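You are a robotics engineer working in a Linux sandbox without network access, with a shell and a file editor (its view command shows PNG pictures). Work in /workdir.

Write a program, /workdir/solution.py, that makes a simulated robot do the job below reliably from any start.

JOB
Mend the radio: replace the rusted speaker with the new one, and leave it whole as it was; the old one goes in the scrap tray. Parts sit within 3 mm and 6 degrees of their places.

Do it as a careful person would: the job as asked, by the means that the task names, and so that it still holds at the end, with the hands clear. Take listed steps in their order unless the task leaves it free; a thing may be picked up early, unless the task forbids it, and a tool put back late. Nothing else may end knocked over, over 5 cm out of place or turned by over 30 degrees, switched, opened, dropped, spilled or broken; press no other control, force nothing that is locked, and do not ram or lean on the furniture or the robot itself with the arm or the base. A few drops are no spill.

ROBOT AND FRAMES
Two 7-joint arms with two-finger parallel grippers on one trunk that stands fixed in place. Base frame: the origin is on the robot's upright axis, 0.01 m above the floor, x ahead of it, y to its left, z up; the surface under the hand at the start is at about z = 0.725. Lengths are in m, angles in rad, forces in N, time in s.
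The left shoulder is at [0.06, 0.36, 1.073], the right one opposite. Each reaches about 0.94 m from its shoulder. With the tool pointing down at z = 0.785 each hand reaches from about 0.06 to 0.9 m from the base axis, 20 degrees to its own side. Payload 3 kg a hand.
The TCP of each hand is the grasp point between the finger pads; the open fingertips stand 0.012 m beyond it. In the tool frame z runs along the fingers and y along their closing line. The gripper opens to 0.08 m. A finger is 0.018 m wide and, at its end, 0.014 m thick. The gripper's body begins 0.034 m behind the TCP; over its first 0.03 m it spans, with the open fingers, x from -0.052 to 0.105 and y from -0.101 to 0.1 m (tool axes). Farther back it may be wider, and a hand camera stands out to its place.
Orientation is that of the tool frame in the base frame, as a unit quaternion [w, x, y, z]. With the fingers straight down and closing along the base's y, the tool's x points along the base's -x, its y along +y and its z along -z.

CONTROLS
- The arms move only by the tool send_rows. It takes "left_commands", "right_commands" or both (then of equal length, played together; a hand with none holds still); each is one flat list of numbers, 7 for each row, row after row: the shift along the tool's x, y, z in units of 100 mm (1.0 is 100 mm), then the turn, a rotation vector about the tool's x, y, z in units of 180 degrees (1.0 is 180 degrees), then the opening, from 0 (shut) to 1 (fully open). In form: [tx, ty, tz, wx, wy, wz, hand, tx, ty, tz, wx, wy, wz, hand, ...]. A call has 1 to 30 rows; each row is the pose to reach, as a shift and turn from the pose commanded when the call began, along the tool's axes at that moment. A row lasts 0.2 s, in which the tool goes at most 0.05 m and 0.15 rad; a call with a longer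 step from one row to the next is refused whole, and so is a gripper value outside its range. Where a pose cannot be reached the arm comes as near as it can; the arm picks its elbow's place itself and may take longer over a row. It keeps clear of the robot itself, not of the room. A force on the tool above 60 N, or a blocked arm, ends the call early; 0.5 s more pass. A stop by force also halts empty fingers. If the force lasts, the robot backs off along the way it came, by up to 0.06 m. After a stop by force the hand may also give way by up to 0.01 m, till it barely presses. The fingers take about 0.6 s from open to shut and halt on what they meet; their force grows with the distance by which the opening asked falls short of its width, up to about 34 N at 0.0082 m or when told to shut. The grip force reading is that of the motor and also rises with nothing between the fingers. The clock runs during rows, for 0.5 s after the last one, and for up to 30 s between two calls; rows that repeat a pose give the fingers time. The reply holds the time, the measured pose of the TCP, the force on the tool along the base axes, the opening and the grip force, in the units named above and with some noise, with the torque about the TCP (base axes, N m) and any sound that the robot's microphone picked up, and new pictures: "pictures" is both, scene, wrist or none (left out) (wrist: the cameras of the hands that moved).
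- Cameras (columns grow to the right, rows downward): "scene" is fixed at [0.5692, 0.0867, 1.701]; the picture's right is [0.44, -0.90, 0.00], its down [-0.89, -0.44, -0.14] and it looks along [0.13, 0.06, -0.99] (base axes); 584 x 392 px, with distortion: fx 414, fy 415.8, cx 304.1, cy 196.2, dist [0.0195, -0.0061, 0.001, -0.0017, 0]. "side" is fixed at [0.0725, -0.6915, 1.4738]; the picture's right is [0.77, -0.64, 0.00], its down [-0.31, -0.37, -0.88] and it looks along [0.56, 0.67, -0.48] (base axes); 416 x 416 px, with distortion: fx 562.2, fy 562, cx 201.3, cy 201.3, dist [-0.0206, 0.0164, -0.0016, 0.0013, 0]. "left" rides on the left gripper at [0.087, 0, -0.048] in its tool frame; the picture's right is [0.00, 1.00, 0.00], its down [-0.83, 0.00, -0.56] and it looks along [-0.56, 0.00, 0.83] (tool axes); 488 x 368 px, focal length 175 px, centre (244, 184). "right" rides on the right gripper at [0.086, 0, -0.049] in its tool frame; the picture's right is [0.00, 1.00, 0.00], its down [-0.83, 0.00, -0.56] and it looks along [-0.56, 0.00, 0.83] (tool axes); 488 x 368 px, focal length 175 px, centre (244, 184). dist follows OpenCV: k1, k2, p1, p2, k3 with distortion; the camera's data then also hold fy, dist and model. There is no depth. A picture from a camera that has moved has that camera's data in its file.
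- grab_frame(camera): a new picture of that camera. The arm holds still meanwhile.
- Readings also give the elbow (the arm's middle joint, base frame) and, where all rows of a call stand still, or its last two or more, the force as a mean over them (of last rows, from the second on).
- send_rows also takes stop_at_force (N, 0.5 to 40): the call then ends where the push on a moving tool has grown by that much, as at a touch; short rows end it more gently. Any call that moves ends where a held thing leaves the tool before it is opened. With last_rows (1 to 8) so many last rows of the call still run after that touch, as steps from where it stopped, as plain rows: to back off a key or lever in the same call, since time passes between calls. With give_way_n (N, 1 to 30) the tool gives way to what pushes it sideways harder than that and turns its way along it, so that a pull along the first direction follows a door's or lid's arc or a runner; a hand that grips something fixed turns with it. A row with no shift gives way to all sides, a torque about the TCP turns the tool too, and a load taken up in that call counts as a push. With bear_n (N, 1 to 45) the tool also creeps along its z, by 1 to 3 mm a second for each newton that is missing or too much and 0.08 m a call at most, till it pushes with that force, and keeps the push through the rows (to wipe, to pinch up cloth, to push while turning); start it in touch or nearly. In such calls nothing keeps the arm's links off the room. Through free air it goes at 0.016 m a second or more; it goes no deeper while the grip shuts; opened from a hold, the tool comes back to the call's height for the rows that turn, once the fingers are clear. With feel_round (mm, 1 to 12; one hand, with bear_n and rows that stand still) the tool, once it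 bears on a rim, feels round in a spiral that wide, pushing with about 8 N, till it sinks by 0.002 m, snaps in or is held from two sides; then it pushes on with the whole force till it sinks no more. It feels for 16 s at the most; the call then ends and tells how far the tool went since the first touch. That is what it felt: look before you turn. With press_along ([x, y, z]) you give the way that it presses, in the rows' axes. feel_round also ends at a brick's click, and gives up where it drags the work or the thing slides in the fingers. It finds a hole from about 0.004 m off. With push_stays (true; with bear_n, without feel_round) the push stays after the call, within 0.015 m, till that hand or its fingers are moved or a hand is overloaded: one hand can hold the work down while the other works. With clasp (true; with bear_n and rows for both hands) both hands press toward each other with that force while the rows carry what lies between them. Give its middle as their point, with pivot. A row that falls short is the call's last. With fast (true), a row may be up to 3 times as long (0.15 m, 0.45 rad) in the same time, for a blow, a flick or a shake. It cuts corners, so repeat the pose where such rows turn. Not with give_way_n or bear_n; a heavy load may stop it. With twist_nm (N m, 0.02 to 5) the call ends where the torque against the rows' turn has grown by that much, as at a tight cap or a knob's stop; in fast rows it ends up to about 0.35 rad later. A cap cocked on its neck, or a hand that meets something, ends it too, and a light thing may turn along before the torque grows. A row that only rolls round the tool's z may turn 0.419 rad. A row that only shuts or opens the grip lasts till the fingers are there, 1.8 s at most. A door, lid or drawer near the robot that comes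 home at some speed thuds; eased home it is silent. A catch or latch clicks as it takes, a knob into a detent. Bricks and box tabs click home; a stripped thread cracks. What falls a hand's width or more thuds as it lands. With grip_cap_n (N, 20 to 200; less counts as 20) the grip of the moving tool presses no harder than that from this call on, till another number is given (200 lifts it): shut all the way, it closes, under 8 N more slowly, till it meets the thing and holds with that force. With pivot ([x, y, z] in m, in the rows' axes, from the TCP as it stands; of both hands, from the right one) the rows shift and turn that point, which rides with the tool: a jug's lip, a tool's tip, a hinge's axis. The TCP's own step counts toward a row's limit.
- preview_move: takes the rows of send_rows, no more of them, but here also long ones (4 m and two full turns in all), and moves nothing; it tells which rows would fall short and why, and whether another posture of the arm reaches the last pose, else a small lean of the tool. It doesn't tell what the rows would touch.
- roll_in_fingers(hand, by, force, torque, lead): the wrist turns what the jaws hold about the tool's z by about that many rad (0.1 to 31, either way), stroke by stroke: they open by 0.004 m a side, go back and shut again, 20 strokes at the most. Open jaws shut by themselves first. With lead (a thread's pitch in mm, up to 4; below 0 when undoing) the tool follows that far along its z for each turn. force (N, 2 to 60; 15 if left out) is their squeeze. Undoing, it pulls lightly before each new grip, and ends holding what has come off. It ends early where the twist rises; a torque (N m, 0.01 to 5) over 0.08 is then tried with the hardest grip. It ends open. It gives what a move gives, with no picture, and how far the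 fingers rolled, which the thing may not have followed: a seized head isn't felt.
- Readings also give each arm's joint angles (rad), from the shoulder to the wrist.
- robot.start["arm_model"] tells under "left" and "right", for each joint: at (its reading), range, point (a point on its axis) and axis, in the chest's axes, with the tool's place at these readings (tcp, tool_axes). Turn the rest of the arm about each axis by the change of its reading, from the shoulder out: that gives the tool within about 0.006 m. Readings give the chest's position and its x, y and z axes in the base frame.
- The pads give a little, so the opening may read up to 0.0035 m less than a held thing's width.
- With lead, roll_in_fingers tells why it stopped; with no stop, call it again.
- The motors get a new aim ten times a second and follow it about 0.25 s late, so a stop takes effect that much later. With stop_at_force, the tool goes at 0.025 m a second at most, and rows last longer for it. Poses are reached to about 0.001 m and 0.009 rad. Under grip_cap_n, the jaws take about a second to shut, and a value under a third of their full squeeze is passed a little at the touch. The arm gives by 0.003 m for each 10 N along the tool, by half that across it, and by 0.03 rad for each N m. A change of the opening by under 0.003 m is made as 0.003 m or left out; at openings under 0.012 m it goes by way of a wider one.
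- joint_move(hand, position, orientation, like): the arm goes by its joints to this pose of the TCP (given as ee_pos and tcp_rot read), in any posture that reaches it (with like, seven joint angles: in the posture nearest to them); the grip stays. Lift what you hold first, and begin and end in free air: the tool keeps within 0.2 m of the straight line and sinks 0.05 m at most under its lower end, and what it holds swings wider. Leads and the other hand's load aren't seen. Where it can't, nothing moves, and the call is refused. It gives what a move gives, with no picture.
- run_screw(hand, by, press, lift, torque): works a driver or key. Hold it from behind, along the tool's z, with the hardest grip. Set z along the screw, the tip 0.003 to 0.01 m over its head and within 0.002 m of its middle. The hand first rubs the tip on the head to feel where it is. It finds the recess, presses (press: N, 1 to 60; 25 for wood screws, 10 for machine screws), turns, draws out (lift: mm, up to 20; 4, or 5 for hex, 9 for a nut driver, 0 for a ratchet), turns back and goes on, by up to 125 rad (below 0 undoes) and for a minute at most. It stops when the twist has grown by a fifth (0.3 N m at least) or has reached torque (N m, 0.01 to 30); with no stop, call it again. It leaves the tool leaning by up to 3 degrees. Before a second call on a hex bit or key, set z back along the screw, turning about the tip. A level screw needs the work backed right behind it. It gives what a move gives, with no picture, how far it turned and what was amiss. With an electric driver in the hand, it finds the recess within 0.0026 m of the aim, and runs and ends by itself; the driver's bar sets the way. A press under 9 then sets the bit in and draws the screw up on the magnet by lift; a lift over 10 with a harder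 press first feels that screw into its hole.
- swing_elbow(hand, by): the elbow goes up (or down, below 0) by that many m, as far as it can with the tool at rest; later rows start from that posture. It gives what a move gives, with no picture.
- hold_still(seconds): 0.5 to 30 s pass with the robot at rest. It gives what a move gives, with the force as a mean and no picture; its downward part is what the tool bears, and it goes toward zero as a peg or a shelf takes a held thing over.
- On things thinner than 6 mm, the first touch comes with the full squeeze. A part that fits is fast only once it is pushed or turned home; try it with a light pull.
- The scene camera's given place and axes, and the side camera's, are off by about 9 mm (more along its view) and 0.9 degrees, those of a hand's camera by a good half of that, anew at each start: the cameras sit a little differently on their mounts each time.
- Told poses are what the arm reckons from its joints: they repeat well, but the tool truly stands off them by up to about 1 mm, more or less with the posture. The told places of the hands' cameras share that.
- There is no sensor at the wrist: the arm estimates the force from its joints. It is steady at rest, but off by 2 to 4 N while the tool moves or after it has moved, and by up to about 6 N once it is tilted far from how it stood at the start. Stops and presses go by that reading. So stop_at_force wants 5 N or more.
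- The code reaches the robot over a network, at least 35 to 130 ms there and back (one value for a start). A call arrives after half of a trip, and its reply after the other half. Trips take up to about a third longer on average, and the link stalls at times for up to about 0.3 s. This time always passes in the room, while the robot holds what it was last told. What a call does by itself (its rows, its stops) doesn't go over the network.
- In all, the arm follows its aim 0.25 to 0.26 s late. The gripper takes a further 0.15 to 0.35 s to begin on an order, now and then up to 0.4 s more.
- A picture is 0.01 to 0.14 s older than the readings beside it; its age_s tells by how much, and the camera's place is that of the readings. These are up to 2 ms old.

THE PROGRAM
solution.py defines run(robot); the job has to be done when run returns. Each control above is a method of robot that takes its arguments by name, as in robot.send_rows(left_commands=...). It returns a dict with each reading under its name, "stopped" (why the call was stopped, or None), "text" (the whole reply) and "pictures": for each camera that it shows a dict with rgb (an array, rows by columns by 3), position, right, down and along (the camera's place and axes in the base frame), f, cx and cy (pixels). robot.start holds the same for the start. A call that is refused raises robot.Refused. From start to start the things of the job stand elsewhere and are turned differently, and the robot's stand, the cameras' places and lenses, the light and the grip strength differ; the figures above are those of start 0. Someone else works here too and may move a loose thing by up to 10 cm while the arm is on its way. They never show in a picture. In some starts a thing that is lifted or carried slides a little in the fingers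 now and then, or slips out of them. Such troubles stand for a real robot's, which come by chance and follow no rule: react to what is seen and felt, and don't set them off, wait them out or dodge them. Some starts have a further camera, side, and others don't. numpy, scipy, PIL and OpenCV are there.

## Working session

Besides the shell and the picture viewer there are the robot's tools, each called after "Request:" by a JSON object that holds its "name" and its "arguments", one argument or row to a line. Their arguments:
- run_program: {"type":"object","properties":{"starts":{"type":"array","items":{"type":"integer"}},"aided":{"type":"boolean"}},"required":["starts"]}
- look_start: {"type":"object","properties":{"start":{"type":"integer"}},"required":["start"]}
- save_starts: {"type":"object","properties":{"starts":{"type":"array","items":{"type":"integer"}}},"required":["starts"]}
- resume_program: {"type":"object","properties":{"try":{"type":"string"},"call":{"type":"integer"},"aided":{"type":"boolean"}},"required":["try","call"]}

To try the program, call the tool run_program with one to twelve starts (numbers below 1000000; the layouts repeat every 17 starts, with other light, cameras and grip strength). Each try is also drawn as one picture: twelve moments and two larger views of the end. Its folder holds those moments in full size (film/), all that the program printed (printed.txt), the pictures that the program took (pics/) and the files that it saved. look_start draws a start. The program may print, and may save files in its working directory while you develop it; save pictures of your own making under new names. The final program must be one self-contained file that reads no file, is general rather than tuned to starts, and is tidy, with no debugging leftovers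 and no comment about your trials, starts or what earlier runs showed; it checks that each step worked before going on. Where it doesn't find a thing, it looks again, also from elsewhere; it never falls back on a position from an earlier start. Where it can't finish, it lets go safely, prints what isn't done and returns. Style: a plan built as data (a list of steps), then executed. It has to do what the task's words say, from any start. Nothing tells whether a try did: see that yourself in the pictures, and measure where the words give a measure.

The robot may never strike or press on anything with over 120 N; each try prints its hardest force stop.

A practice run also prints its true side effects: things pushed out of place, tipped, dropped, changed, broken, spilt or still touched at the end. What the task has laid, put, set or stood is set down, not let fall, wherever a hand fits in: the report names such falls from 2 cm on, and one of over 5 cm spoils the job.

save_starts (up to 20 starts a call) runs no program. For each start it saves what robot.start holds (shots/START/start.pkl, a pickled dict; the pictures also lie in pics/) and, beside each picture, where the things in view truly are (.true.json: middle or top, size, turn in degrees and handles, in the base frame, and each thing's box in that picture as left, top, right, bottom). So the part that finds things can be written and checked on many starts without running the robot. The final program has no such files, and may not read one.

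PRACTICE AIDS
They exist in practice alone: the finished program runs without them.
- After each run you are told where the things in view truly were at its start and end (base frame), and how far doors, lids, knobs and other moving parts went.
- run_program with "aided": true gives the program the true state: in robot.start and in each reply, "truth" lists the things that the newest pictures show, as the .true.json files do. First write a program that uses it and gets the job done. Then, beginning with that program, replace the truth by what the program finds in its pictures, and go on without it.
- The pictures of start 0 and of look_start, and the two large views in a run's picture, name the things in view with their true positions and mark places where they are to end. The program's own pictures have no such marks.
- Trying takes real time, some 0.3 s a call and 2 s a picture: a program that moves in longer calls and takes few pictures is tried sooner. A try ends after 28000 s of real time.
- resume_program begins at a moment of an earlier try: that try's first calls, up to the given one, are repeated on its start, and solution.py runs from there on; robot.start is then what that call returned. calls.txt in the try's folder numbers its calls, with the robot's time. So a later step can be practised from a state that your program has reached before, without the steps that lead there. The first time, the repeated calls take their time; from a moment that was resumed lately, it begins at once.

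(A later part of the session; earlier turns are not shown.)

Request:
{"name": "run_program", "arguments": {
  "starts": [267,270,271,272,273,274,275,276],
  "aided": true
}}

```text
start 267: the program ran to its end; ended at 714 s after 434 calls; force stops 0; side effects: none; picture: runs/065_start267/film.png
truly, at the start (base frame, m): new speaker middle [0.651, 0.037, 0.742], turned -125.0 degrees; radio chassis middle [0.79, 0.207, 0.787], turned -92.0 degrees; flat battery pack middle [0.789, 0.181, 0.789], turned -92.0 degrees; belt clip middle [0.791, 0.245, 0.805], turned -92.0 degrees; scrap tray top [0.698, 0.431, 0.739], turned -92.0 degrees; log book middle [0.599, -0.277, 0.744], turned -88.0 degrees; scrap tray middle [0.698, 0.431, 0.746], turned -92.0 degrees
truly, at the end (base frame, m): new speaker middle [0.789, 0.175, 0.754], turned -124.0 degrees; radio chassis middle [0.79, 0.207, 0.787], turned -92.0 degrees; flat battery pack middle [0.789, 0.181, 0.789], turned -91.0 degrees; belt clip middle [0.791, 0.244, 0.805], turned -91.0 degrees; scrap tray top [0.698, 0.431, 0.739], turned -92.0 degrees; scrap tray middle [0.698, 0.431, 0.746], turned -92.0 degrees; yellow t-shirt middle [0.784, -0.412, 0.74], its own corners (two of the hem, then the upper outer ends) [[1.004, -0.14, 0.737], [0.988, -0.638, 0.737], [0.648, -0.775, 0.738], [0.941, -0.12, 0.738]], the middle of its top edge [0.915, -0.504, 0.741], 61% lying open; log book middle [0.599, -0.277, 0.744], turned -88.0 degrees; radio housing middle [0.79, 0.263, 0.775], turned -92.0 degrees; earpiece case middle [0.868, -0.756, 0.747], turned -92.0 degrees
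[169] take out can: the load slipped in the left hand
[346] put in battery: the load slipped in the left hand
[434] The radio is mended.
calls 434 pics 82 sim 714 real 546

start 270: the program ran to its end; ended at 662 s after 417 calls; force stops 0; side effects: none; picture: runs/065_start270/film.png
truly, at the start (base frame, m): new speaker middle [0.735, -0.078, 0.741], turned -118.0 degrees; radio chassis middle [0.815, 0.149, 0.781], turned -96.0 degrees; flat battery pack middle [0.813, 0.126, 0.783], turned -96.0 degrees; belt clip middle [0.819, 0.183, 0.797], turned -96.0 degrees; scrap tray top [0.739, 0.379, 0.738], turned -96.0 degrees; scrap tray middle [0.739, 0.379, 0.745], turned -96.0 degrees; log book middle [0.589, -0.319, 0.743], turned -92.0 degrees; radio housing middle [0.819, 0.199, 0.77], turned -96.0 degrees
truly, at the end (base frame, m): new speaker middle [0.812, 0.12, 0.751], turned -117.0 degrees; radio chassis middle [0.815, 0.149, 0.781], turned -96.0 degrees; flat battery pack middle [0.812, 0.126, 0.783], turned -96.0 degrees; belt clip middle [0.818, 0.182, 0.797], turned -97.0 degrees; rusted speaker middle [0.741, 0.377, 0.744], turned -91.0 degrees; scrap tray top [0.741, 0.379, 0.738], turned -96.0 degrees; yellow t-shirt middle [0.764, -0.468, 0.739], its own corners (two of the hem, then the upper outer ends) [[1.003, -0.213, 0.736], [0.95, -0.708, 0.736], [0.601, -0.82, 0.737], [0.942, -0.188, 0.737]], the middle of its top edge [0.888, -0.569, 0.74], 61% lying open; scrap tray middle [0.741, 0.379, 0.745], turned -96.0 degrees; log book middle [0.589, -0.319, 0.743], turned -92.0 degrees; radio housing middle [0.819, 0.199, 0.77], turned -96.0 degrees
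[417] The radio is mended.
calls 417 pics 75 sim 662 real 483

start 271: the program ran to its end; ended at 721 s after 423 calls; force stops 0; side effects: none; picture: runs/065_start271/film.png
truly, at the start (base frame, m): new speaker middle [0.709, 0.02, 0.74], turned -65.0 degrees; radio chassis middle [0.774, 0.253, 0.784], turned -89.0 degrees; flat battery pack middle [0.774, 0.228, 0.786], turned -89.0 degrees; belt clip middle [0.774, 0.29, 0.801], turned -89.0 degrees; scrap tray top [0.671, 0.472, 0.737], turned -89.0 degrees; scrap tray middle [0.671, 0.472, 0.745], turned -89.0 degrees; log book middle [0.605, -0.239, 0.741], turned -85.0 degrees; radio housing middle [0.772, 0.308, 0.772], turned -89.0 degrees
truly, at the end (base frame, m): new speaker middle [0.774, 0.222, 0.751], turned -66.0 degrees; radio chassis middle [0.774, 0.254, 0.784], turned -89.0 degrees; flat battery pack middle [0.774, 0.229, 0.786], turned -89.0 degrees; belt clip middle [0.773, 0.29, 0.801], turned -89.0 degrees; rusted speaker middle [0.671, 0.472, 0.744], turned -90.0 degrees; scrap tray top [0.671, 0.472, 0.737], turned -89.0 degrees; scrap tray middle [0.671, 0.472, 0.745], turned -89.0 degrees; radio housing middle [0.772, 0.309, 0.772], turned -89.0 degrees; yellow t-shirt middle [0.796, -0.365, 0.738], its own corners (two of the hem, then the upper outer ends) [[1.004, -0.084, 0.735], [1.01, -0.582, 0.735], [0.676, -0.734, 0.736], [0.94, -0.066, 0.736]], the middle of its top edge [0.931, -0.451, 0.739], 61% lying open; log book middle [0.605, -0.239, 0.741], turned -85.0 degrees; torch middle [0.816, -0.716, 0.78], turned -89.0 degrees; earpiece case middle [0.896, -0.705, 0.744], turned -89.0 degrees
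[423] The radio is mended.
calls 423 pics 72 sim 721 real 530

start 272: the program ran to its end; ended at 723 s after 455 calls; force stops 0; side effects: none; picture: runs/065_start272/film.png
truly, at the start (base frame, m): new speaker middle [0.674, 0.047, 0.732], turned -121.0 degrees; radio chassis middle [0.806, 0.1, 0.772], turned -100.0 degrees; flat battery pack middle [0.802, 0.077, 0.774], turned -100.0 degrees; belt clip middle [0.813, 0.133, 0.787], turned -100.0 degrees; scrap tray top [0.748, 0.334, 0.729], turned -100.0 degrees; log book middle [0.546, -0.35, 0.734], turned -96.0 degrees; radio housing middle [0.814, 0.149, 0.761], turned -100.0 degrees
truly, at the end (base frame, m): new speaker middle [0.801, 0.072, 0.742], turned -125.0 degrees; radio chassis middle [0.806, 0.101, 0.772], turned -100.0 degrees; flat battery pack middle [0.802, 0.078, 0.773], turned -101.0 degrees; belt clip middle [0.812, 0.133, 0.787], turned -101.0 degrees; rusted speaker middle [0.749, 0.336, 0.735], turned -90.0 degrees; scrap tray top [0.749, 0.335, 0.729], turned -100.0 degrees; yellow t-shirt middle [0.709, -0.511, 0.73], its own corners (two of the hem, then the upper outer ends) [[0.967, -0.276, 0.727], [0.876, -0.765, 0.727], [0.52, -0.85, 0.728], [0.908, -0.246, 0.728]], the middle of its top edge [0.824, -0.622, 0.731], 61% lying open; log book middle [0.546, -0.35, 0.734], turned -96.0 degrees; scrap tray middle [0.749, 0.335, 0.736], turned -100.0 degrees; radio housing middle [0.814, 0.15, 0.761], turned -100.0 degrees
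[36] still v16 new speaker False e0.00 c-0.00 TRUE d[-34.4 -77.8  -1.7] yaw+0.0 tilt 0
[136] take out battery: the battery is not where it was
[455] The radio is mended.
calls 455 pics 89 sim 723 real 523

start 273: the program ran to its end; ended at 674 s after 423 calls; force stops 1, the hardest at 90 N; side effects: none; picture: runs/065_start273/film.png
truly, at the start (base frame, m): new speaker middle [0.667, 0.008, 0.735], turned -93.0 degrees; radio chassis middle [0.81, 0.152, 0.775], turned -96.0 degrees; flat battery pack middle [0.808, 0.129, 0.776], turned -96.0 degrees; belt clip middle [0.813, 0.184, 0.79], turned -96.0 degrees; scrap tray top [0.732, 0.38, 0.733], turned -96.0 degrees; scrap tray middle [0.732, 0.38, 0.741], turned -96.0 degrees; log book middle [0.587, -0.319, 0.738], turned -92.0 degrees
truly, at the end (base frame, m): new speaker middle [0.807, 0.124, 0.745], turned -93.0 degrees; radio chassis middle [0.81, 0.151, 0.775], turned -96.0 degrees; flat battery pack middle [0.808, 0.129, 0.776], turned -96.0 degrees; belt clip middle [0.813, 0.184, 0.79], turned -96.0 degrees; rusted speaker middle [0.734, 0.377, 0.739], turned -81.0 degrees; scrap tray top [0.733, 0.381, 0.733], turned -96.0 degrees; scrap tray middle [0.733, 0.381, 0.741], turned -96.0 degrees; yellow t-shirt middle [0.763, -0.466, 0.734], its own corners (two of the hem, then the upper outer ends) [[1.001, -0.209, 0.731], [0.951, -0.705, 0.731], [0.603, -0.819, 0.732], [0.94, -0.185, 0.732]], the middle of its top edge [0.888, -0.566, 0.735], 61% lying open; log book middle [0.587, -0.319, 0.738], turned -92.0 degrees; radio housing middle [0.814, 0.2, 0.764], turned -96.0 degrees
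[423] The radio is mended.
calls 423 pics 75 sim 674 real 494

start 274: the program ran to its end; ended at 678 s after 408 calls; force stops 0; side effects: none; picture: runs/065_start274/film.png
truly, at the start (base frame, m): new speaker middle [0.824, -0.043, 0.743], turned -110.0 degrees; radio chassis middle [0.807, 0.122, 0.784], turned -99.0 degrees; flat battery pack middle [0.803, 0.099, 0.786], turned -99.0 degrees; belt clip middle [0.812, 0.156, 0.8], turned -99.0 degrees; scrap tray top [0.742, 0.355, 0.74], turned -99.0 degrees; log book middle [0.558, -0.335, 0.745], turned -95.0 degrees; scrap tray middle [0.742, 0.355, 0.747], turned -99.0 degrees
truly, at the end (base frame, m): new speaker middle [0.803, 0.094, 0.753], turned -104.0 degrees; radio chassis middle [0.807, 0.123, 0.784], turned -99.0 degrees; flat battery pack middle [0.804, 0.099, 0.786], turned -99.0 degrees; belt clip middle [0.812, 0.157, 0.8], turned -98.0 degrees; rusted speaker middle [0.741, 0.351, 0.747], turned -90.0 degrees; scrap tray top [0.742, 0.355, 0.74], turned -99.0 degrees; yellow t-shirt middle [0.725, -0.492, 0.741], its own corners (two of the hem, then the upper outer ends) [[0.977, -0.249, 0.738], [0.899, -0.741, 0.738], [0.545, -0.835, 0.739], [0.917, -0.221, 0.739]], the middle of its top edge [0.844, -0.599, 0.742], 61% lying open; log book middle [0.558, -0.335, 0.745], turned -95.0 degrees; scrap tray middle [0.742, 0.355, 0.747], turned -99.0 degrees; radio housing middle [0.814, 0.174, 0.773], turned -99.0 degrees; earpiece case middle [0.766, -0.843, 0.749], turned -99.0 degrees
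[408] The radio is mended.
calls 408 pics 75 sim 678 real 498

start 275: the program ran to its end; ended at 703 s after 433 calls; force stops 0; side effects: none; picture: runs/065_start275/film.png
truly, at the start (base frame, m): new speaker middle [0.706, -0.091, 0.734], turned -126.0 degrees; radio chassis middle [0.815, 0.115, 0.776], turned -98.0 degrees; flat battery pack middle [0.811, 0.091, 0.778], turned -98.0 degrees; belt clip middle [0.82, 0.15, 0.793], turned -98.0 degrees; scrap tray top [0.748, 0.347, 0.732], turned -98.0 degrees; scrap tray middle [0.748, 0.347, 0.739], turned -98.0 degrees; log book middle [0.57, -0.344, 0.737], turned -94.0 degrees; radio housing middle [0.821, 0.167, 0.765], turned -98.0 degrees; yellow t-shirt middle [0.739, -0.499, 0.732], its own corners (two of the hem, then the upper outer ends) [[0.989, -0.254, 0.729], [0.916, -0.747, 0.729], [0.563, -0.845, 0.73], [0.928, -0.227, 0.73]], the middle of its top edge [0.859, -0.605, 0.734], 61% lying open
truly, at the end (base frame, m): new speaker middle [0.81, 0.086, 0.745], turned -127.0 degrees; radio chassis middle [0.814, 0.115, 0.776], turned -98.0 degrees; flat battery pack middle [0.811, 0.091, 0.778], turned -99.0 degrees; belt clip middle [0.819, 0.149, 0.793], turned -99.0 degrees; rusted speaker middle [0.749, 0.346, 0.738], turned -90.0 degrees; scrap tray top [0.748, 0.347, 0.732], turned -98.0 degrees; yellow t-shirt middle [0.739, -0.499, 0.732], its own corners (two of the hem, then the upper outer ends) [[0.989, -0.254, 0.729], [0.916, -0.747, 0.729], [0.563, -0.845, 0.73], [0.928, -0.227, 0.73]], the middle of its top edge [0.859, -0.605, 0.734], 61% lying open; log book middle [0.57, -0.344, 0.737], turned -94.0 degrees; scrap tray middle [0.748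, 0.347, 0.739], turned -98.0 degrees; radio housing middle [0.821, 0.167, 0.765], turned -98.0 degrees
[277] still v53 board False e0.00 c0.00 TRUE d[-86.6 -19.2   0.2] yaw-2.8 tilt 0
[433] The radio is mended.
calls 433 pics 81 sim 702 real 501

start 276: the program ran to its end; ended at 694 s after 408 calls; force stops 1, the hardest at 60 N; side effects: none; picture: runs/065_start276/film.png
truly, at the start (base frame, m): new speaker middle [0.659, 0.029, 0.749], turned -80.0 degrees; radio chassis middle [0.808, 0.168, 0.793], turned -96.0 degrees; flat battery pack middle [0.805, 0.143, 0.794], turned -96.0 degrees; belt clip middle [0.811, 0.203, 0.809], turned -96.0 degrees; scrap tray top [0.73, 0.397, 0.747], turned -96.0 degrees; scrap tray middle [0.73, 0.397, 0.754], turned -96.0 degrees; radio housing middle [0.812, 0.221, 0.78], turned -96.0 degrees
truly, at the end (base frame, m): new speaker middle [0.805, 0.137, 0.76], turned -81.0 degrees; radio chassis middle [0.808, 0.168, 0.793], turned -96.0 degrees; flat battery pack middle [0.805, 0.143, 0.794], turned -96.0 degrees; belt clip middle [0.811, 0.204, 0.809], turned -96.0 degrees; rusted speaker middle [0.73, 0.393, 0.753], turned -90.0 degrees; scrap tray top [0.73, 0.397, 0.747], turned -96.0 degrees; scrap tray middle [0.73, 0.397, 0.754], turned -96.0 degrees; yellow t-shirt middle [0.759, -0.45, 0.747], its own corners (two of the hem, then the upper outer ends) [[0.998, -0.194, 0.744], [0.947, -0.689, 0.744], [0.598, -0.802, 0.745], [0.936, -0.169, 0.745]], the middle of its top edge [0.884, -0.55, 0.748], 61% lying open; log book middle [0.584, -0.302, 0.751], turned -92.0 degrees; radio housing middle [0.812, 0.222, 0.78], turned -96.0 degrees
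[246] put in new speaker: stopped in row 1 (left hand): the force on the tool passed its limit at 60 N (the readings are from after the stop); the commanded
[408] The radio is mended.
calls 408 pics 74 sim 694 real 521
```

```bash
cd /workdir && cat lg.sh mv.sh; grep -n -i "limit" runs/065_start273/moves.txt | cut -c1-250; grep -n -i "limit" runs/065_start276/moves.txt | cut -c1-250; grep -n -i "force" runs/065_start273/calls.txt | head
```

```text
#!/bin/bash
# lg.sh run start pattern
grep -E "$3" /workdir/runs/$(printf %03d $1)_start$2/log.txt | sed 's/single \[[^]]*\] //; s/used \[[^]]*\] //; s/aim \[[^]]*\] //; s/  */ /g; s/ t0.0)/)/g; s/ tilt 0$//' | cut -c1-${4:-180}
#!/bin/bash
awk -v a=$3 -v b=$4 '$1>=a && $1<=b' /workdir/runs/$(printf %03d $1)_start$2/moves.txt | sed 's/None False/-/'
```

```bash
cd /workdir && sed -n 314,400p src/f_job.py; cat src/d_arm.py
```

```text
        self.touch_down(arm, goal)
        if thing.name not in self.snapped:
            self.bear_down(arm, 54)
        arm.rise(50, step=6)
        thing.touch()

    # -- things that have fallen or been moved

    def surroundings(self, thing):
        things = [*self.standing(thing), Thing(FITTINGS, self.radio.pose, self.radio.scale)]
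        return [other for other in things
                if apart(other.pose, thing.pose)[0] < other.radius + thing.radius + 120]

    def choose_pinch(self, thing):
        """An arm and a pinch for a thing that lies anyhow, or None; after a miss, likely another one."""
        if thing is self.radio and tilt_of(thing.pose) < 35:
            arm, grip = self.choose_grip(thing)
            return arm, Pinch(0, tool_for(thing, grip) @ at(z=-14), grip.width * thing.scale, 80, 14)
        unknown = self.obstacles(*self.things.values())
        jitter = 3 * self.misses['pinch', thing.name]
        options = [(pinch.cost + 6 * (arm is self.right) + jitter * self.random.normal(), arm, pinch)
                   for pinch in pinches(thing, self.surroundings(thing), self.table)
                   for arm in (self.left, self.right) if not arm.overturn(yaw_of(pinch.tool))
                   and min(arm.spare_reach(pinch.tool @ at(z=back)) for back in (0, -55)) > 8]
        return next(((arm, pinch) for _, arm, pinch in sorted(options, key=lambda option: option[0])
                     if not self.clash(pinch.tool, pinch.opening, unknown)), None)

    def close_on(self, arm, thing, pinch, touch=7):
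        """Slides the open fingers round a thing and takes it."""
        near = pinch.tool @ at(z=-3)
        if arm.move(near, step=5, touch=touch + 2):
            arm.advance(-50, step=8)
            raise Trouble(f'the hand met something on its way to the {thing.name}')
        arm.settle(near, 0.7)
        if arm.advance(pinch.depth + 3, step=3, touch=touch):
            arm.advance(-0.7)
        if not arm.shut_on(pinch.width, 6):
            arm.advance(-50, step=8)
            raise Trouble(f'the fingers missed the {thing.name}')
        offset = inv(arm.pose) @ thing.pose
        thing.carrier, thing.offset = arm, at(y=(inv(pinch.tool) @ arm.pose)[1, 3]) @ offset
        thing.lost, thing.askew = False, True

    def drag_free(self, thing):
        """With the fingertips on its top, draws a thing away from what stands round it."""
        arm, middle = self.left, (thing.pose @ thing.middle)[:3, 3]
        free = self.table + self.obstacles(thing) < thing.points[:, 2].max() - 3
        shifts = lattice((20, 4), (20, 4), None, None, None, None)
        comfort = np.sqrt(np.minimum(self.room(free), 35))[self.cells(carry(shifts, thing.points))]
        shift = shifts[comfort.sum(1).argmax()]
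        across = range(-24, 25, 4)
        steps = np.array(list(itertools.product(across, across, range(-120, 121, 15), (0, 20, -20))))
        tools = np.array([at(*middle + (x, y, 0)) @ pointing_down(yaw, lean) for x, y, yaw, lean in steps])
        own = free_travel(tools, hand_points(0), [thing])
        room = np.minimum(*(free_travel(ends, hand_points(0), self.surroundings(thing), 1.2) - own
                            for ends in (tools, shift @ tools)))
        ahead = shift[:, 3] * (1, 1, 0, 0) * (self.misses['drag', thing.name] % 2)
        cost = norm(steps * (1, 1, 0.02, 0.4) - ahead, axis=1) - 5 * np.minimum(room, 2)
        best = np.argmin(cost + 999 * (arm.spare_reach(tools) < 8))
        self.misses['drag', thing.name] += 1
        self.travel(arm, tools[best] @ at(z=own[best] - 50), 0)
        arm.advance(60, step=5, touch=6)
        pressing = raised(arm.aim, -1.3)
        arm.move(pressing, shift @ pressing, step=3, touch=18)
        arm.rise(60, step=8)
        self.radio.touch()

    def make_room(self, thing):
        """Takes away a part that lies against or under a thing; failing that, drags the thing free."""
        near = widen(self.relief([thing]), 4) > 0
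        for other in self.others(thing):
            bears_it = other.carrier and other.radius > 2 * thing.radius
            loose = not (other.carrier or other.lost or self.scrapped(other))
            if other.name in PARTS and (bears_it or loose) and near[self.cells(other.points)].any():
                lie = inv(other.pose) @ thing.pose
                self.pick_up(other)
                self.park(other)
                return thing.put(other.pose @ lie if bears_it else thing.pose)
        self.drag_free(thing)

    def hand_over(self, thing):
        """Rights a thing that is held upside down by passing it to the other hand."""
        giver = thing.carrier
        taker, held = self.other(giver), inv(thing.offset)
        meeting = at(*self.places.get('radio', self.seat('radio'))[:2, 3], self.table + 190)
        facing = {arm: meeting @ motion([0, 0, 0, -90 * arm.sign, 0, 0]) for arm in (giver, taker)}

# ---------------------------------------------------------------- arms

PLAIN_POSTURE = [0, 0.2, 0, 2.2, 0, 0.8, 0]


class Trouble(Exception):
    """Something did not go as planned; the step may be tried again."""


class Overload(Trouble):
    """The robot stopped because the force on a hand passed its limit."""


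FAULTS = Trouble, ValueError, IndexError  # the last two come of pictures that make no sense


def fingertip_depth(lean):
    """How far below the TCP the fingers end."""
    return 12 * np.cos(np.radians(lean)) + 9 * abs(np.sin(np.radians(lean)))


def hand_points(opening):
    """Points on the underside of a hand, in the tool's frame."""
    points = [(x, side * (opening / 2 + y), np.interp(y, (14, 14.1, 25, 32), (12, -5, -21, -34)))
              for x in np.linspace(-9, 9, 5) for side in (1, -1) for y in np.arange(0.5, 30, 3.3)]
    points += [(x, y, np.interp(x, (-50, -36, 45, 105), (-43, -34, -34, -55)))
               for x in range(-50, 110, 14) for y in range(-98, 99, 14) if abs(x) < 40 or abs(y) < 45]
    return np.array(points)


class Arm:
    def __init__(self, robot, side, note):
        self.robot, self.side, self.note = robot, side, note
        self.sign = 1 if side == 'left' else -1
        self.shoulder = 1000 * np.array(robot.start['chest position']) + [60, 360 * self.sign, 0]
        self.load = None  # the width of what it holds
        self.read(robot.start)
        self.aim, self.opening = self.pose, self.width
        self.lens = None

    def read(self, reply):
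        w, x, y, z = reply[self.side + '_tcp_rot']
        turn = Rotation.from_quat([x, y, z, w]).as_rotvec(degrees=True)
        self.pose = motion([*1000 * np.array(reply[self.side + '_ee_pos']), *turn])
        self.force = np.array(reply[self.side + '_wrist_force'])
        self.width = 1000 * reply[self.side + '_grip_width']
        self.joints = reply[self.side + '_joint angles']
        if 'is now the measured one' in (reply.get('stopped') or ''):
            self.aim = self.pose

    def spare_reach(self, tool):
        """How much farther the wrist could stretch with the tool at this pose."""
        axis = tool[..., :3, 2]
        to_shoulder = self.shoulder - (tool[..., :3, 3] - 207 * axis)
        return 719 - np.hypot(norm(np.cross(to_shoulder, axis), axis=-1) - 88, (to_shoulder * axis).sum(-1))

    def overturn(self, yaw):
        """By how much a yaw of the tool is beyond the wrist's range, which is wider outward than inward."""
        off = wrap(yaw + 35 * self.sign)
        return off - np.clip(off, -110, 110)

    def within_reach(self, tool):
        """This pose, drawn toward the shoulder as far as is needed."""
        while self.spare_reach(tool) < 25:
            tool = at(*10 * unit(self.shoulder[:2] - tool[:2, 3])) @ tool
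        return tool

    def hand(self, tool):
        fingers = [Thing(FINGER, tool @ at(yaw=turn) @ at(y=self.width / 2)) for turn in (0, 180)]
        return [*fingers, Thing(PALM, tool)]

    def move(self, *waypoints, opening=None, step=45, touch=None, rest=0):
        """Goes through the waypoints; tells whether a touch of that force ended the move."""
        if opening is not None:
            self.opening, self.load = min(opening, 80), None
        poses = []
        for first, last in zip((self.aim, *waypoints), waypoints):
            distance, angle = apart(first, last)
            count = int(max(distance / step, angle / 8)) + 1
            poses += [between(first, last, row / count) for row in range(1, count + 1)]
        poses += poses[-1:] * rest
        return any(self.send(poses[row:row + 30], touch) for row in range(0, len(poses), 30))

    def send(self, poses, touch):
        rows = [[*steps_of(inv(self.aim) @ pose) / [100, 100, 100, 180, 180, 180],
                 np.clip(self.opening / 80, 0, 1)] for pose in poses]
        options = {self.side + '_commands': np.ravel(rows).tolist()}
        if touch:
            options['stop_at_force'] = touch
        reply = self.robot.send_rows(**options)
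        self.note(reply)
        stop = reply['stopped'] or ''
        if self.load and ('left the tool' in stop or abs(self.width - self.load) > min(6, 0.8 * self.load)):
            self.load, stop = None, f'the load slipped in the {self.side} hand'
        if not stop and 'out of reach' not in reply['text']:
            self.aim = between(poses[-1], self.pose, 0.3 * (norm(self.force) < 8))  # keeps drift out
            return False
        if touch and 'as much as was asked' in stop:
            way, gone = ((pose - self.aim)[:3, 3] for pose in (poses[-1], self.pose))
            self.aim = between(self.aim, poses[-1], gone @ way / max(way @ way, 1))
            return True
        self.aim, self.load = self.pose, None if f'{self.side} hand' in stop else self.load
        if 'passed its limit' in stop:
            raise Overload(stop)
        raise Trouble(stop or f'the {self.side} hand fell short of its aim')

    def rise(self, height, **options):
        return self.move(raised(self.aim, height), **options)

    def advance(self, distance, **options):
        return self.move(self.aim @ at(z=distance), **options)

    def strain(self, push):
        """With the fingers in touch: one step toward a push downward, or a pull if below zero.

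        It leans a little with the fingers, so that the table's friction helps against tipping.
        """
        wanted = push * np.append(-0.18 * self.pose[:2, 2], 1)
        give = np.clip((self.force - wanted) * (0.15, 0.15, 0.35), -5, 5)
        self.move(at(*give) @ self.aim, step=1.5 if push > 0 else 8)

    def open_to(self, opening):
        self.move(self.aim, opening=opening, rest=1)

    def shut_on(self, width, leeway):
        """Shuts the fingers; tells whether they hold something of about that width, else opens them again."""
        opening = self.opening
        self.open_to(0)
        if max(width - 4, 0.4) < self.width < width + leeway:
            self.load = self.width
        else:
            self.open_to(opening)
        return self.load is not None

    def settle(self, goal, tolerance):
        """Trims away what the joints' friction has left between the tool and its goal."""
        for _ in range(8):
            if norm(steps_of(inv(self.pose) @ goal) * [1, 1, 0.2, 0.3, 0.3, 1]) < tolerance:
                break
            self.move(goal)

    def unwind(self):
        """In free air: leaves a posture in which the shoulder is wound far round."""
        if abs(self.joints[0]) + abs(self.joints[2]) > 1.5:
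            x, y, z, w = Rotation.from_matrix(self.pose[:3, :3]).as_quat().tolist()
            self.read(self.robot.joint_move(hand=self.side, position=(self.pose[:3, 3] / 1000).tolist(),
                                            orientation=[w, x, y, z], like=PLAIN_POSTURE))
            self.aim = self.pose
```

```bash
cd /workdir && head -3 runs/065_start273/moves.txt; head -5 runs/065_start273/calls.txt; cat dev/log.py | sed -n 1,120p
```

```text
1 right stand_by 12 None False aim (619.8 -480.3 953.1 y45.0 t0.0) pose (619.4 -480.9 953.4 y44.9 t0.2) F 0 1 0.6 w 80.1 j 0.1 0.2 -0.3
4 left travel 10 None False aim (730.0 599.8 910.3 y-0.0 t15.9) pose (730.0 599.2 910.5 y-0.0 t15.7) F 1 2 0.2 w 80.1 j -0.3 0.9 -0.1
6 left travel 8 None False aim (746.3 419.7 910.4 y-0.0 t18.0) pose (746.4 419.1 910.5 y-0.1 t18.1) F -0 2 0.3 w 80.1 j -0.1 0.8 -0.0
1 3.0 s send_rows
2 3.0 s grab_frame
3 3.4 s grab_frame
4 6.2 s send_rows
5 6.3 s grab_frame

# ================= development instrumentation =================
import pickle as _pk, time as _tm, traceback as _tb, builtins as _bi, sys as _sys, resource as _rs
Arm.push=property(lambda a:a.force[2])
np.set_printoptions(precision=2,suppress=True,linewidth=200)
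_S=dict(job=None,n=0,calls=0,truth={},t=0,depth=0,short=[])
_LOG=open('log.txt','w')
def _p(*a): _bi.print('%4d %s'%(_S['calls'],' '*_S['depth']),*a,file=_LOG,flush=True)
def print(*a): _p('!!',*a); isinstance(_sys.exc_info()[1],(ValueError,IndexError)) and _bi.print(_tb.format_exc()[-900:]); _bi.print('[%d]'%_S['calls'],*[str(x)[:150] for x in a])
def _f(p): s=steps_of(p); return '(%.1f %.1f %.1f y%.1f t%.1f)'%(*s[:3],yaw_of(p),min(tilt_of(p),180-tilt_of(p)))
_TN={'radio':'radio housing','clip':'belt clip','battery':'flat battery pack','chassis':'radio chassis','can':'shield can','board':'circuit board','ring':'retainer','old speaker':'d speaker','new speaker':'new speaker','tray':'scrap tray'}
def _true(thing,pose=None):
    t=[v for k,v in _S['truth'].items() if k.endswith(_TN.get(thing.name,'?'))]
    if not t: return ''
    t=t[0]; pose=thing.pose if pose is None else pose; sh=HOUSING if thing.name=='radio' else thing.shape
    c=carry(pose,((sh.low+sh.high)/2*thing.scale)[None])[0]
    return 'TRUE d%s yaw%+.1f tilt %s'%((c-np.array(t['centre'])*1000).round(1),0 if sh.round else wrap(yaw_of(pose)-t.get('yaw',0)-90,180),t.get('tilt'))
class _Robot:
    def __init__(s,r): s.r=r; s.start=r.start; s.Refused=r.Refused
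    def __getattr__(s,k):
        def f(**kw):
            rep=getattr(s.r,k)(**kw); _S['calls']+=1
            if k=='grab_frame':
                _S['pic']=rep['pictures'][kw['camera']]; tr=rep.get('truth') or []
                _S['truth']={t['name']:t for t in (tr.get('things') if isinstance(tr,dict) else tr) if 'centre' in t}
            else:
                _S['t']=rep.get('time',_S['t'])
                ex=[l for l in rep['text'].split('\n') if not l.startswith(('time','left_','right_','chest','left joints','right joints','stops so far')) and 'as much as was asked;' not in l]
                if ex: _p('   text:',ex)
            return rep
        return f
def _wrap(cls,name,after=None,before=None):
    f=getattr(cls,name)
    def g(self,*a,**k):
        ctx=before(self,*a,**k) if before else None
        _S['depth']+=1
        try: r=f(self,*a,**k)
        finally: _S['depth']-=1
        if after: after(self,r,ctx,*a,**k)
        return r
    g.__name__=name; setattr(cls,name,g)
def _state(job):
    key=lambda c:None if c is None else getattr(c,'side',None) or c.name
    return dict(table=job.table,bare=np.packbits(job.bare),snapped=list(job.snapped),places=dict(job.places),
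      things={n:dict(solids=[tuple(s) for s in t.shape.solids],offset=t.offset,pose=t.pose,scale=t.scale,carrier=key(t.carrier),lost=t.lost,extra=dict(askew=t.askew,fallen=t.fallen)) for n,t in job.things.items()},
      arms={a.side:dict(pose=a.pose,aim=a.aim,width=a.width,opening=a.opening,load=a.load,lens=a.lens and dict(vars(a.lens))) for a in (job.left,job.right)})
def _look(job,view,ctx,arm):
    _S['n']+=1; view.n=_S['n']; pic={k:v for k,v in _S['pic'].items()}
    pic['rgb']=cv2.imencode('.png',pic['rgb'])[1]
    _pk.dump(dict(pic=pic,side=arm.side,truth=_S['truth'],state=_state(job),call=_S['calls']),open('v%03d.pkl'%view.n,'wb'))
_wrap(Bench,'look',_look)
_refine=refine
def refine(*a,**k):
    r=_refine(*a,**k); _S.setdefault('m',[]).append(r); return r
def _q(): m=_S.pop('m',[]); return ' '.join('e%.2f c%.2f'%(r.edges,r.colours) for r in m[-2:])
def _b(job,thing,*a,**k): _S['m']=[]; return thing.pose
def _single(p0):
    m=_S.get('m'); return steps_of(inv(p0)@m[0].pose)[[0,1,2,5]] if m else ''
_wrap(Bench,'track',lambda job,r,p0,thing,view,*a,**k:_p('track v%d'%view.n,thing.name,r,_f(thing.pose),'single',_single(p0),'joint',steps_of(inv(p0)@thing.pose)[[0,1,5]],_q(),_true(thing)),_b)
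def _bh(job,arm,view): _S['m']=[]; _S['v']=view.n; return job.held_by(arm).offset
_wrap(Bench,'track_held',lambda job,r,o,arm,view:_p('held v%d'%view.n,job.held_by(arm).name,'wide',steps_of(inv(view.tool)@_S['m'][1].pose@inv(o))[[0,2,4]],'SLID' if job.held_by(arm).askew else '','used',steps_of(job.held_by(arm).offset@inv(o)),_q(),_true(job.held_by(arm))),_bh)
_wrap(Bench,'find',lambda job,r,c,thing,*a:_p('found',thing.name,_f(thing.pose),_true(thing)),_b)
_wrap(Search,'polish',lambda s,r,c,*a:_S['lies'].append(r))
def _lie(s,r,c,near):
    L=sorted(_S['lies'],key=lambda l:-l.credit)
    if not L: return _p('lie v%d'%_S['n'],s.thing.name,'no places')
    b=L[0]; alt=next((o for o in L if o.pose[:3,2]@b.pose[:3,2]<0.9 or norm(o.pose[:3,3]-b.pose[:3,3])>6),Lie(0,0,0,np.eye(4)))
    _p('lie v%d'%_S['n'],s.thing.name,r is not None,'c%.2f e%.2f g%.2f tilt %.0f'%(*b[:3],tilt_of(b.pose)),'at',(inv(s.bench.radio.pose)@b.pose@s.thing.middle)[:3,3].round(),'alt c%.2f t%.0f'%(alt[0],tilt_of(alt.pose)),_true(s.thing,b.pose))
_wrap(Search,'best_lie',_lie,lambda *a:_S.update(lies=[]))
_wrap(Job,'rests_well',lambda job,r,c,thing:_p('rests',thing.name,r,bool(thing.carrier)))
_wrap(Job,'close_on',lambda job,r,c,arm,thing,p,**k:_p('pinched w%.1f'%arm.width,steps_of(inv(p.tool)@arm.pose)[:3]),lambda job,arm,thing,p,**k:_p('PINCH',arm.side,thing.name,'cost %.0f'%p.cost,_f(p.tool),'w%.1f o%.1f d%.1f'%p[2:]))
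_wrap(Arm,'unwind',lambda arm,r,c:c!=list(arm.joints) and print('UNWIND',arm.side,c[:3],arm.joints[:3]),lambda arm:list(arm.joints))
_wrap(Job,'drag_free',before=lambda job,thing:print('DRAG',thing.name))
_wrap(Job,'hand_over',before=lambda job,thing:print('HANDOVER',thing.name))
_wrap(Job,'set_down',before=lambda job,thing,place,lie:tilt_of(lie)>1 and _p('LAID tilt %.0f'%tilt_of(lie),_f(place@lie@inv(thing.offset))))
_wrap(Bench,'find_radio',lambda job,r,c,views:_p('find_radio v%d'%_S['n'],_f(r.pose),r.scale,'best %.2f'%max(m.edges+m.colours for m in _S['m']),_true(r)))
_wrap(Job,'choose_places',lambda job,r,c:_p('PLACES',*[k+_f(p) for k,p in job.places.items()]))
_wrap(Bench,'find_tray',lambda job,r,c,views:_p('find_tray',_f(job.tray.pose),job.tray.shape.high,_true(job.tray)))
_wrap(Bench,'measure_lens',lambda job,r,c,arm,pic:_p('lens',arm.side,steps_of(arm.lens.error),arm.lens.white))
_wrap(Bench,'measure_radio',lambda job,r,c,*a:_p('radio',_f(job.radio.pose),'s %.4f'%job.radio.scale,'lens',steps_of(job.left.lens.error),_true(job.radio)))
_wrap(Arm,'settle',lambda arm,r,c,goal,*a,**k:_p('settle',arm.side,_S['calls']-c,steps_of(inv(arm.pose)@goal),'aim',steps_of(inv(arm.pose)@arm.aim),'spare %.0f'%arm.spare_reach(goal)),lambda *a,**k:_S['calls'])
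_wrap(Job,'grasp',lambda job,r,c,arm,thing,grip,*a,**k:_p('grasp',thing.name,arm.side,tuple(grip),'dw %.1f'%(arm.width-grip.width*thing.scale),'off',steps_of(inv(arm.pose)@tool_for(thing,grip))[:3]))
_wrap(Job,'let_go',before=lambda job,arm,pose,*a,**k:_p('let_go',job.held_by(arm).name,_f(pose),'held at',steps_of(inv(pose)@job.held_by(arm).pose),'push %.1f'%arm.push))
_wrap(Job,'lower_into',lambda job,r,c,thing,place,*a,**k:(_p if r else print)('lower_into',thing.name,r,'touch at',steps_of(inv(place)@_S['touch']@thing.offset)))
_MV=open('moves.txt','w')
def _sent(arm,r,c,poses,touch):
    o=arm.note.__self__.other(arm)
    _S.update(touch=arm.pose) if touch else _S.update(least=min(_S.get('least',0),arm.push))
    _bi.print(_S['calls'],arm.side,next(n for n in (_sys._getframe(k).f_code.co_name for k in range(5,9)) if n not in ('move','<genexpr>')),len(poses),touch,r,'aim',_f(arm.aim),'pose',_f(arm.pose),'F %.0f %.0f %.1f w %.1f'%(*arm.force,arm.width),*(['| %s F %.0f %.0f %.0f'%(_f(o.pose),*o.force)] if norm(o.force)>9 else []),'j %.1f %.1f %.1f'%tuple(arm.joints[:3]),file=_MV,flush=True)
_wrap(Arm,'send',_sent)
_wrap(Job,'still_there',lambda job,r,c,thing,view:(_p if r else print)('still v%d'%view.n,thing.name,r,_q(),_true(thing)),_b)
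_wrap(Job,'touch_down',lambda job,r,c,arm,goal,*a,**k:_p('touch_down',arm.side,'dz %.1f'%(arm.pose[2,3]-goal[2,3]+1)))
_wrap(Job,'bear_down',lambda job,r,c,arm,f:f==54 and _p('bear_down',arm.side,'%.1f'%arm.push,job.snapped))
_wrap(Bench,'measure_table',lambda job,r,c:_p('TABLE %.1f'%job.table,_f(job.left.pose),[t['foot_top_z'][0] for k,t in _S['truth'].items() if k=='new speaker']))
_wrap(Job,'pull_off',lambda job,r,c,thing:_p('POP',thing.name,'%.1f'%_S['least']),lambda *a:_S.update(least=0))
PLAN=[(getattr(Job,s[0].__name__),*s[1:]) for s in PLAN]
_attempt=attempt
def attempt(job,step,*a,**k):
    _pk.dump(_state(job),open('s%03d.pkl'%_S['calls'],'wb'))
    return _attempt(job,step,*a,**k)
_run=run
def run(robot):
    _S['t0']=_tm.time()
    try: _run(_Robot(robot))
    except Exception: _p(_tb.format_exc()); _bi.print(_tb.format_exc()[-700:])
    _bi.print('calls',_S['calls'],'pics',_S['n'],'sim %.0f real %.0f'%(_S['t'],_tm.time()-_S['t0']))
```

```bash
cd /workdir && grep -n "text:" runs/065_start273/log.txt | grep -i -v "click\|snap" | cut -c1-400 | head; grep -n "text:" runs/065_start276/log.txt | grep -i "limit" | cut -c1-400 | head;  grep -n "limit" runs/065_start273/log.txt | cut -c1-500
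```

```text
38:  85       text: ['heard: pop']
49: 124       text: ['heard: pop', 'stopped in row 1 (left hand): the force on the tool passed its limit at 90 N (the readings are from after the stop); the commanded pose is now the measured one']
60: 152       text: ['heard: pop']
106: 246       text: ['stopped in row 1 (left hand): the force on the tool passed its limit at 60 N (the readings are from after the stop); the commanded pose is now the measured one']
49: 124       text: ['heard: pop', 'stopped in row 1 (left hand): the force on the tool passed its limit at 90 N (the readings are from after the stop); the commanded pose is now the measured one']
```

```bash
cd /workdir && ./mv.sh 65 273 108 128 | cut -c1-210; echo; ./mv.sh 65 276 236 250 | cut -c1-210; sed -n 306,320p src/f_job.py; grep -h "passed its limit" runs/05[5-9]*/log.txt runs/06*/log.txt | sed 's/.*text: //; s/(the readings.*//' | sort | uniq -c
```

```text
108 right poise 6 9 False aim (693.6 97.5 796.1 y83.4 t41.0) pose (693.3 97.6 795.8 y83.3 t41.0) F -0 0 0.2 w 68.0 j 0.2 1.0 0.5
109 right rise 5 7 False aim (693.6 97.5 781.6 y83.4 t41.0) pose (693.5 97.4 781.8 y83.3 t41.0) F 0 1 0.6 w 68.0 j 0.2 1.1 0.5
110 right open_to 2 - aim (693.6 97.4 781.7 y83.4 t41.0) pose (693.6 97.3 781.8 y83.3 t41.0) F 0 1 0.5 w 52.1 j 0.2 1.1 0.5
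111 left strain 4 - aim (696.2 122.9 786.3 y-96.6 t40.0) pose (696.5 123.3 791.1 y-96.6 t39.9) F -5 2 13.0 w 0.0 j -0.5 1.1 0.8
112 right strain 1 - aim (693.8 97.4 783.4 y83.3 t41.0) pose (693.7 97.2 781.8 y83.3 t41.0) F 3 1 -2.9 w 52.1 | (696.6 123.3 791.1 y-96.6 t39.9) F -6 2 13 j 0.2 1.1 0.5
113 left strain 2 - aim (695.3 122.9 783.6 y-96.6 t40.0) pose (696.6 123.2 791.1 y-96.7 t39.9) F -6 2 19.5 w 0.0 j -0.5 1.1 0.8
114 right strain 1 - aim (694.3 97.3 785.9 y83.3 t41.0) pose (693.7 97.2 781.8 y83.3 t41.0) F 4 2 -7.1 w 52.1 | (696.6 123.2 791.1 y-96.7 t39.9) F -6 2 20 j 0.2 1.1 0.5
115 left strain 2 - aim (694.3 122.7 780.9 y-96.6 t40.0) pose (696.5 123.1 791.0 y-96.7 t39.9) F -5 3 23.7 w 0.0 j -0.5 1.1 0.8
116 left strain 2 - aim (693.5 122.6 779.6 y-96.6 t40.0) pose (696.4 123.1 791.0 y-96.7 t40.1) F -2 1 25.2 w 0.0 | (693.6 97.1 781.8 y83.3 t40.9) F 1 -1 -10 j -0.5 1.1 0.8
117 right strain 1 - aim (694.4 96.9 787.7 y83.3 t41.0) pose (693.8 97.4 782.1 y83.3 t40.8) F 1 -2 -15.4 w 52.1 | (696.5 123.4 791.2 y-96.6 t40.0) F -2 2 26 j 0.2 1.1 0.5
118 left strain 4 - aim (693.1 122.2 774.6 y-96.6 t40.0) pose (696.6 123.3 791.0 y-96.5 t39.9) F -5 4 36.4 w 0.0 | (693.9 97.3 781.8 y83.4 t40.9) F 2 -2 -16 j -0.5 1.1 0.8
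119 right strain 1 - aim (694.6 96.2 790.3 y83.3 t41.0) pose (693.7 97.0 781.9 y83.2 t40.9) F 5 1 -22.5 w 52.1 | (696.4 123.1 791.0 y-96.6 t39.9) F -6 3 37 j 0.2 1.1 0.5
120 left strain 4 - aim (692.1 121.8 769.9 y-96.6 t40.0) pose (696.7 122.9 790.8 y-96.7 t40.0) F -10 4 48.4 w 0.0 | (693.6 96.7 781.7 y83.2 t40.9) F 6 2 -23 j -0.5 1.1 0.8
121 right strain 1 - aim (695.5 95.9 793.3 y83.3 t41.0) pose (693.7 96.6 781.7 y83.2 t40.9) F 6 2 -27.6 w 52.1 | (696.8 122.8 790.8 y-96.7 t40.0) F -10 4 49 j 0.2 1.1 0.5
122 left strain 2 - aim (690.6 121.5 768.4 y-96.6 t40.0) pose (696.6 122.7 790.8 y-96.8 t40.0) F -5 3 51.7 w 0.0 | (693.6 96.5 781.7 y83.2 t40.9) F 5 1 -28 j -0.5 1.1 0.8
123 right strain 1 - aim (696.2 95.4 796.6 y83.3 t41.0) pose (693.6 96.5 781.8 y83.2 t40.8) F 5 2 -32.3 w 52.1 | (696.6 122.7 790.9 y-96.7 t40.1) F -5 3 52 j 0.2 1.1 0.5
125 right pull_off 1 - aim (693.1 97.1 789.5 y83.3 t41.0) pose (692.0 96.6 787.0 y83.3 t41.0) F -0 0 -1.5 w 52.1 j 0.2 1.1 0.5
126 left pull_off 1 - aim (696.4 123.1 792.8 y-96.6 t40.0) pose (696.0 123.4 791.9 y-96.7 t40.1) F 1 2 0.4 w 0.0 j -0.5 1.1 0.8
127 left open_to 2 - aim (696.3 123.2 792.5 y-96.6 t40.0) pose (696.1 123.4 791.9 y-96.7 t40.1) F 0 2 0.2 w 9.9 j -0.5 1.1 0.8
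128 left advance 6 - aim (698.8 145.5 819.2 y-96.6 t40.1) pose (698.4 145.4 819.1 y-96.7 t40.1) F -3 2 -1.3 w 9.9 j -0.5 1.0 0.8

236 left rise 4 - aim (652.7 303.9 771.7 y-5.7 t0.1) pose (653.0 304.0 771.8 y-5.6 t0.3) F -1 0 -2.1 w 21.1 j -0.3 0.7 0.3
237 left travel 19 - aim (680.0 64.9 828.6 y-5.8 t0.2) pose (679.8 64.9 829.3 y-5.8 t0.4) F -1 1 -1.9 w 21.1 j 0.1 0.8 0.4
239 left lower_into 2 - aim (680.0 64.4 778.5 y-5.8 t0.3) pose (679.6 64.3 778.4 y-6.0 t0.4) F -0 1 -0.6 w 21.1 j 0.1 0.9 0.4
240 left lower_into 2 7 False aim (680.4 64.5 770.6 y-5.8 t0.3) pose (680.8 64.7 770.6 y-6.0 t0.4) F -1 1 -0.5 w 21.1 j 0.1 0.9 0.4
241 left settle 1 - aim (679.9 64.6 770.5 y-5.8 t0.3) pose (679.3 64.8 770.3 y-6.0 t0.4) F 0 1 0.0 w 21.1 j 0.1 0.9 0.4
242 left settle 1 - aim (680.1 64.3 770.7 y-5.7 t0.2) pose (679.9 63.9 771.1 y-5.6 t0.3) F -1 0 -0.4 w 21.1 j 0.1 0.9 0.4
243 left settle 1 - aim (680.3 64.5 770.7 y-5.7 t0.3) pose (680.6 64.6 771.2 y-5.6 t0.3) F 0 1 -0.7 w 21.1 j 0.1 0.9 0.4
244 left lower_into 4 7 False aim (680.3 64.5 761.8 y-5.7 t0.3) pose (680.5 64.5 762.6 y-5.6 t0.2) F -1 -0 2.9 w 21.1 j 0.1 0.9 0.4
245 left open_to 2 - aim (680.4 64.5 761.9 y-5.7 t0.2) pose (680.7 64.5 762.1 y-5.6 t0.2) F -0 -0 0.6 w 29.3 j 0.1 0.9 0.4
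247 left rise 8 - aim (681.0 64.4 841.7 y-5.6 t0.3) pose (680.7 64.5 841.1 y-5.6 t0.3) F -1 0 1.2 w 29.3 j 0.1 0.8 0.4
248 left travel 8 - aim (587.6 -137.0 827.3 y-5.7 t0.0) pose (587.4 -137.1 827.2 y-5.6 t0.1) F -0 -0 -0.7 w 45.2 j 0.4 0.9 0.4
250 left poise 1 - aim (587.5 -136.8 827.3 y-5.7 t0.0) pose (587.4 -137.0 827.2 y-5.6 t0.0) F -0 0 -0.8 w 45.2 j 0.4 0.9 0.4

    def press_home(self, thing):
        """Presses a part that rests on its catch until it snaps in."""
        arm, part = self.left, PARTS[thing.name]
        y = 0 if thing.name != 'clip' else part.grips[0].y
        top = 1e3 - cast(np.array([0, y, 1e3]), np.array([[0, 0, -1]]), [Thing(part.shape, np.eye(4))])[0][0]
        goal = tool_for(thing, Grip(y, top, 0, -90, 0))
        self.travel(arm, raised(goal, 40), 0)
        self.touch_down(arm, goal)
        if thing.name not in self.snapped:
            self.bear_down(arm, 54)
        arm.rise(50, step=6)
        thing.touch()

    # -- things that have fallen or been moved
      1  246  !! put in new speaker: stopped in row 1 (left hand): the force on the tool passed its limit at 60 N 
      1  483  !! radio to holder: stopped in row 12 (left hand): the force on the tool passed its limit at 60 N 
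      1 ['heard: pop', 'stopped in row 1 (left hand): the force on the tool passed its limit at 90 N 
      1 ['stopped in row 1 (left hand): the force on the tool passed its limit at 60 N 
      1 ['the left wrist leant on something, up to 41 N', 'stopped in row 12 (left hand): the force on the tool passed its limit at 60 N 
```

```bash
cd /workdir && grep -H "text:.*passed its limit" runs/*/log.txt | sed 's/(the readings.*//; s/runs\///; s/\/log.txt//; s/the force on the tool passed its limit//; s/  */ /g' | cut -c1-170; ls runs/*/log.txt | wc -l; grep -h "POP battery" runs/05*/log.txt runs/06*/log.txt | awk '{print $NF}' | sort -n | tr '\n' ' '
```

```text
038_start127: 147 text: ['stopped in row 2 (left hand): at 78 N 
038_start127: 149 text: ['stopped in row 2 (left hand): at 71 N 
038_start127: 151 text: ['stopped in row 2 (left hand): at 74 N 
038_start127: 153 text: ['stopped in row 2 (left hand): at 90 N 
038_start127: 155 text: ['stopped in row 2 (left hand): at 78 N 
038_start127: 157 text: ['stopped in row 2 (left hand): at 87 N 
039_start124: 135 text: ['stopped in row 2 (right hand): at 60 N 
039_start124: 174 text: ['stopped in row 2 (right hand): at 61 N 
039_start124: 216 text: ['stopped in row 2 (right hand): at 61 N 
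039_start124: 266 text: ['stopped in row 2 (right hand): at 61 N 
039_start124: 305 text: ['stopped in row 2 (right hand): at 74 N 
040_start126: 97 text: ['heard: pop', 'stopped in row 2 (right hand): at 74 N 
042_start117: 31 text: ['heard: pop', 'stopped in row 2 (right hand): at 60 N 
046_start126: 28 text: ['heard: pop', 'stopped in row 1 (right hand): at 70 N 
048_start215: 120 text: ['stopped in row 1 (left hand): at 84 N 
049_start208: 120 text: ['heard: pop', 'stopped in row 1 (left hand): at 111 N 
059_start267: 483 text: ['the left wrist leant on something, up to 41 N', 'stopped in row 12 (left hand): at 60 N 
065_start273: 124 text: ['heard: pop', 'stopped in row 1 (left hand): at 90 N 
065_start276: 246 text: ['stopped in row 1 (left hand): at 60 N 
151
-33.9 -32.7 -32.3 -32.2 -31.3 -29.8 -29.0 -27.4 -26.1 -25.6 -23.8 -23.5 -23.0 -22.8 -22.8 -22.2 -21.0 -20.5 -18.6 -18.5 -18.2 -17.9 -17.6 -17.3 -17.1 -17.0 -16.8 -16.8 -16.5 -16.4 -14.0 -13.8 -13.8 -13.7 -12.6 -12.6 -11.1 -10.9 -10.4 -10.2 -10.0 -9.8 -9.3 -9.1 -9.1 -8.7 -8.5 -7.9 -7.5 -7.4 -7.2 -7.1 -6.9 -5.8 -4.9 -4.8 -4.4 -4.4 -4.0 -3.2 -3.0 -2.9 -2.8 -2.6 -1.9 
```

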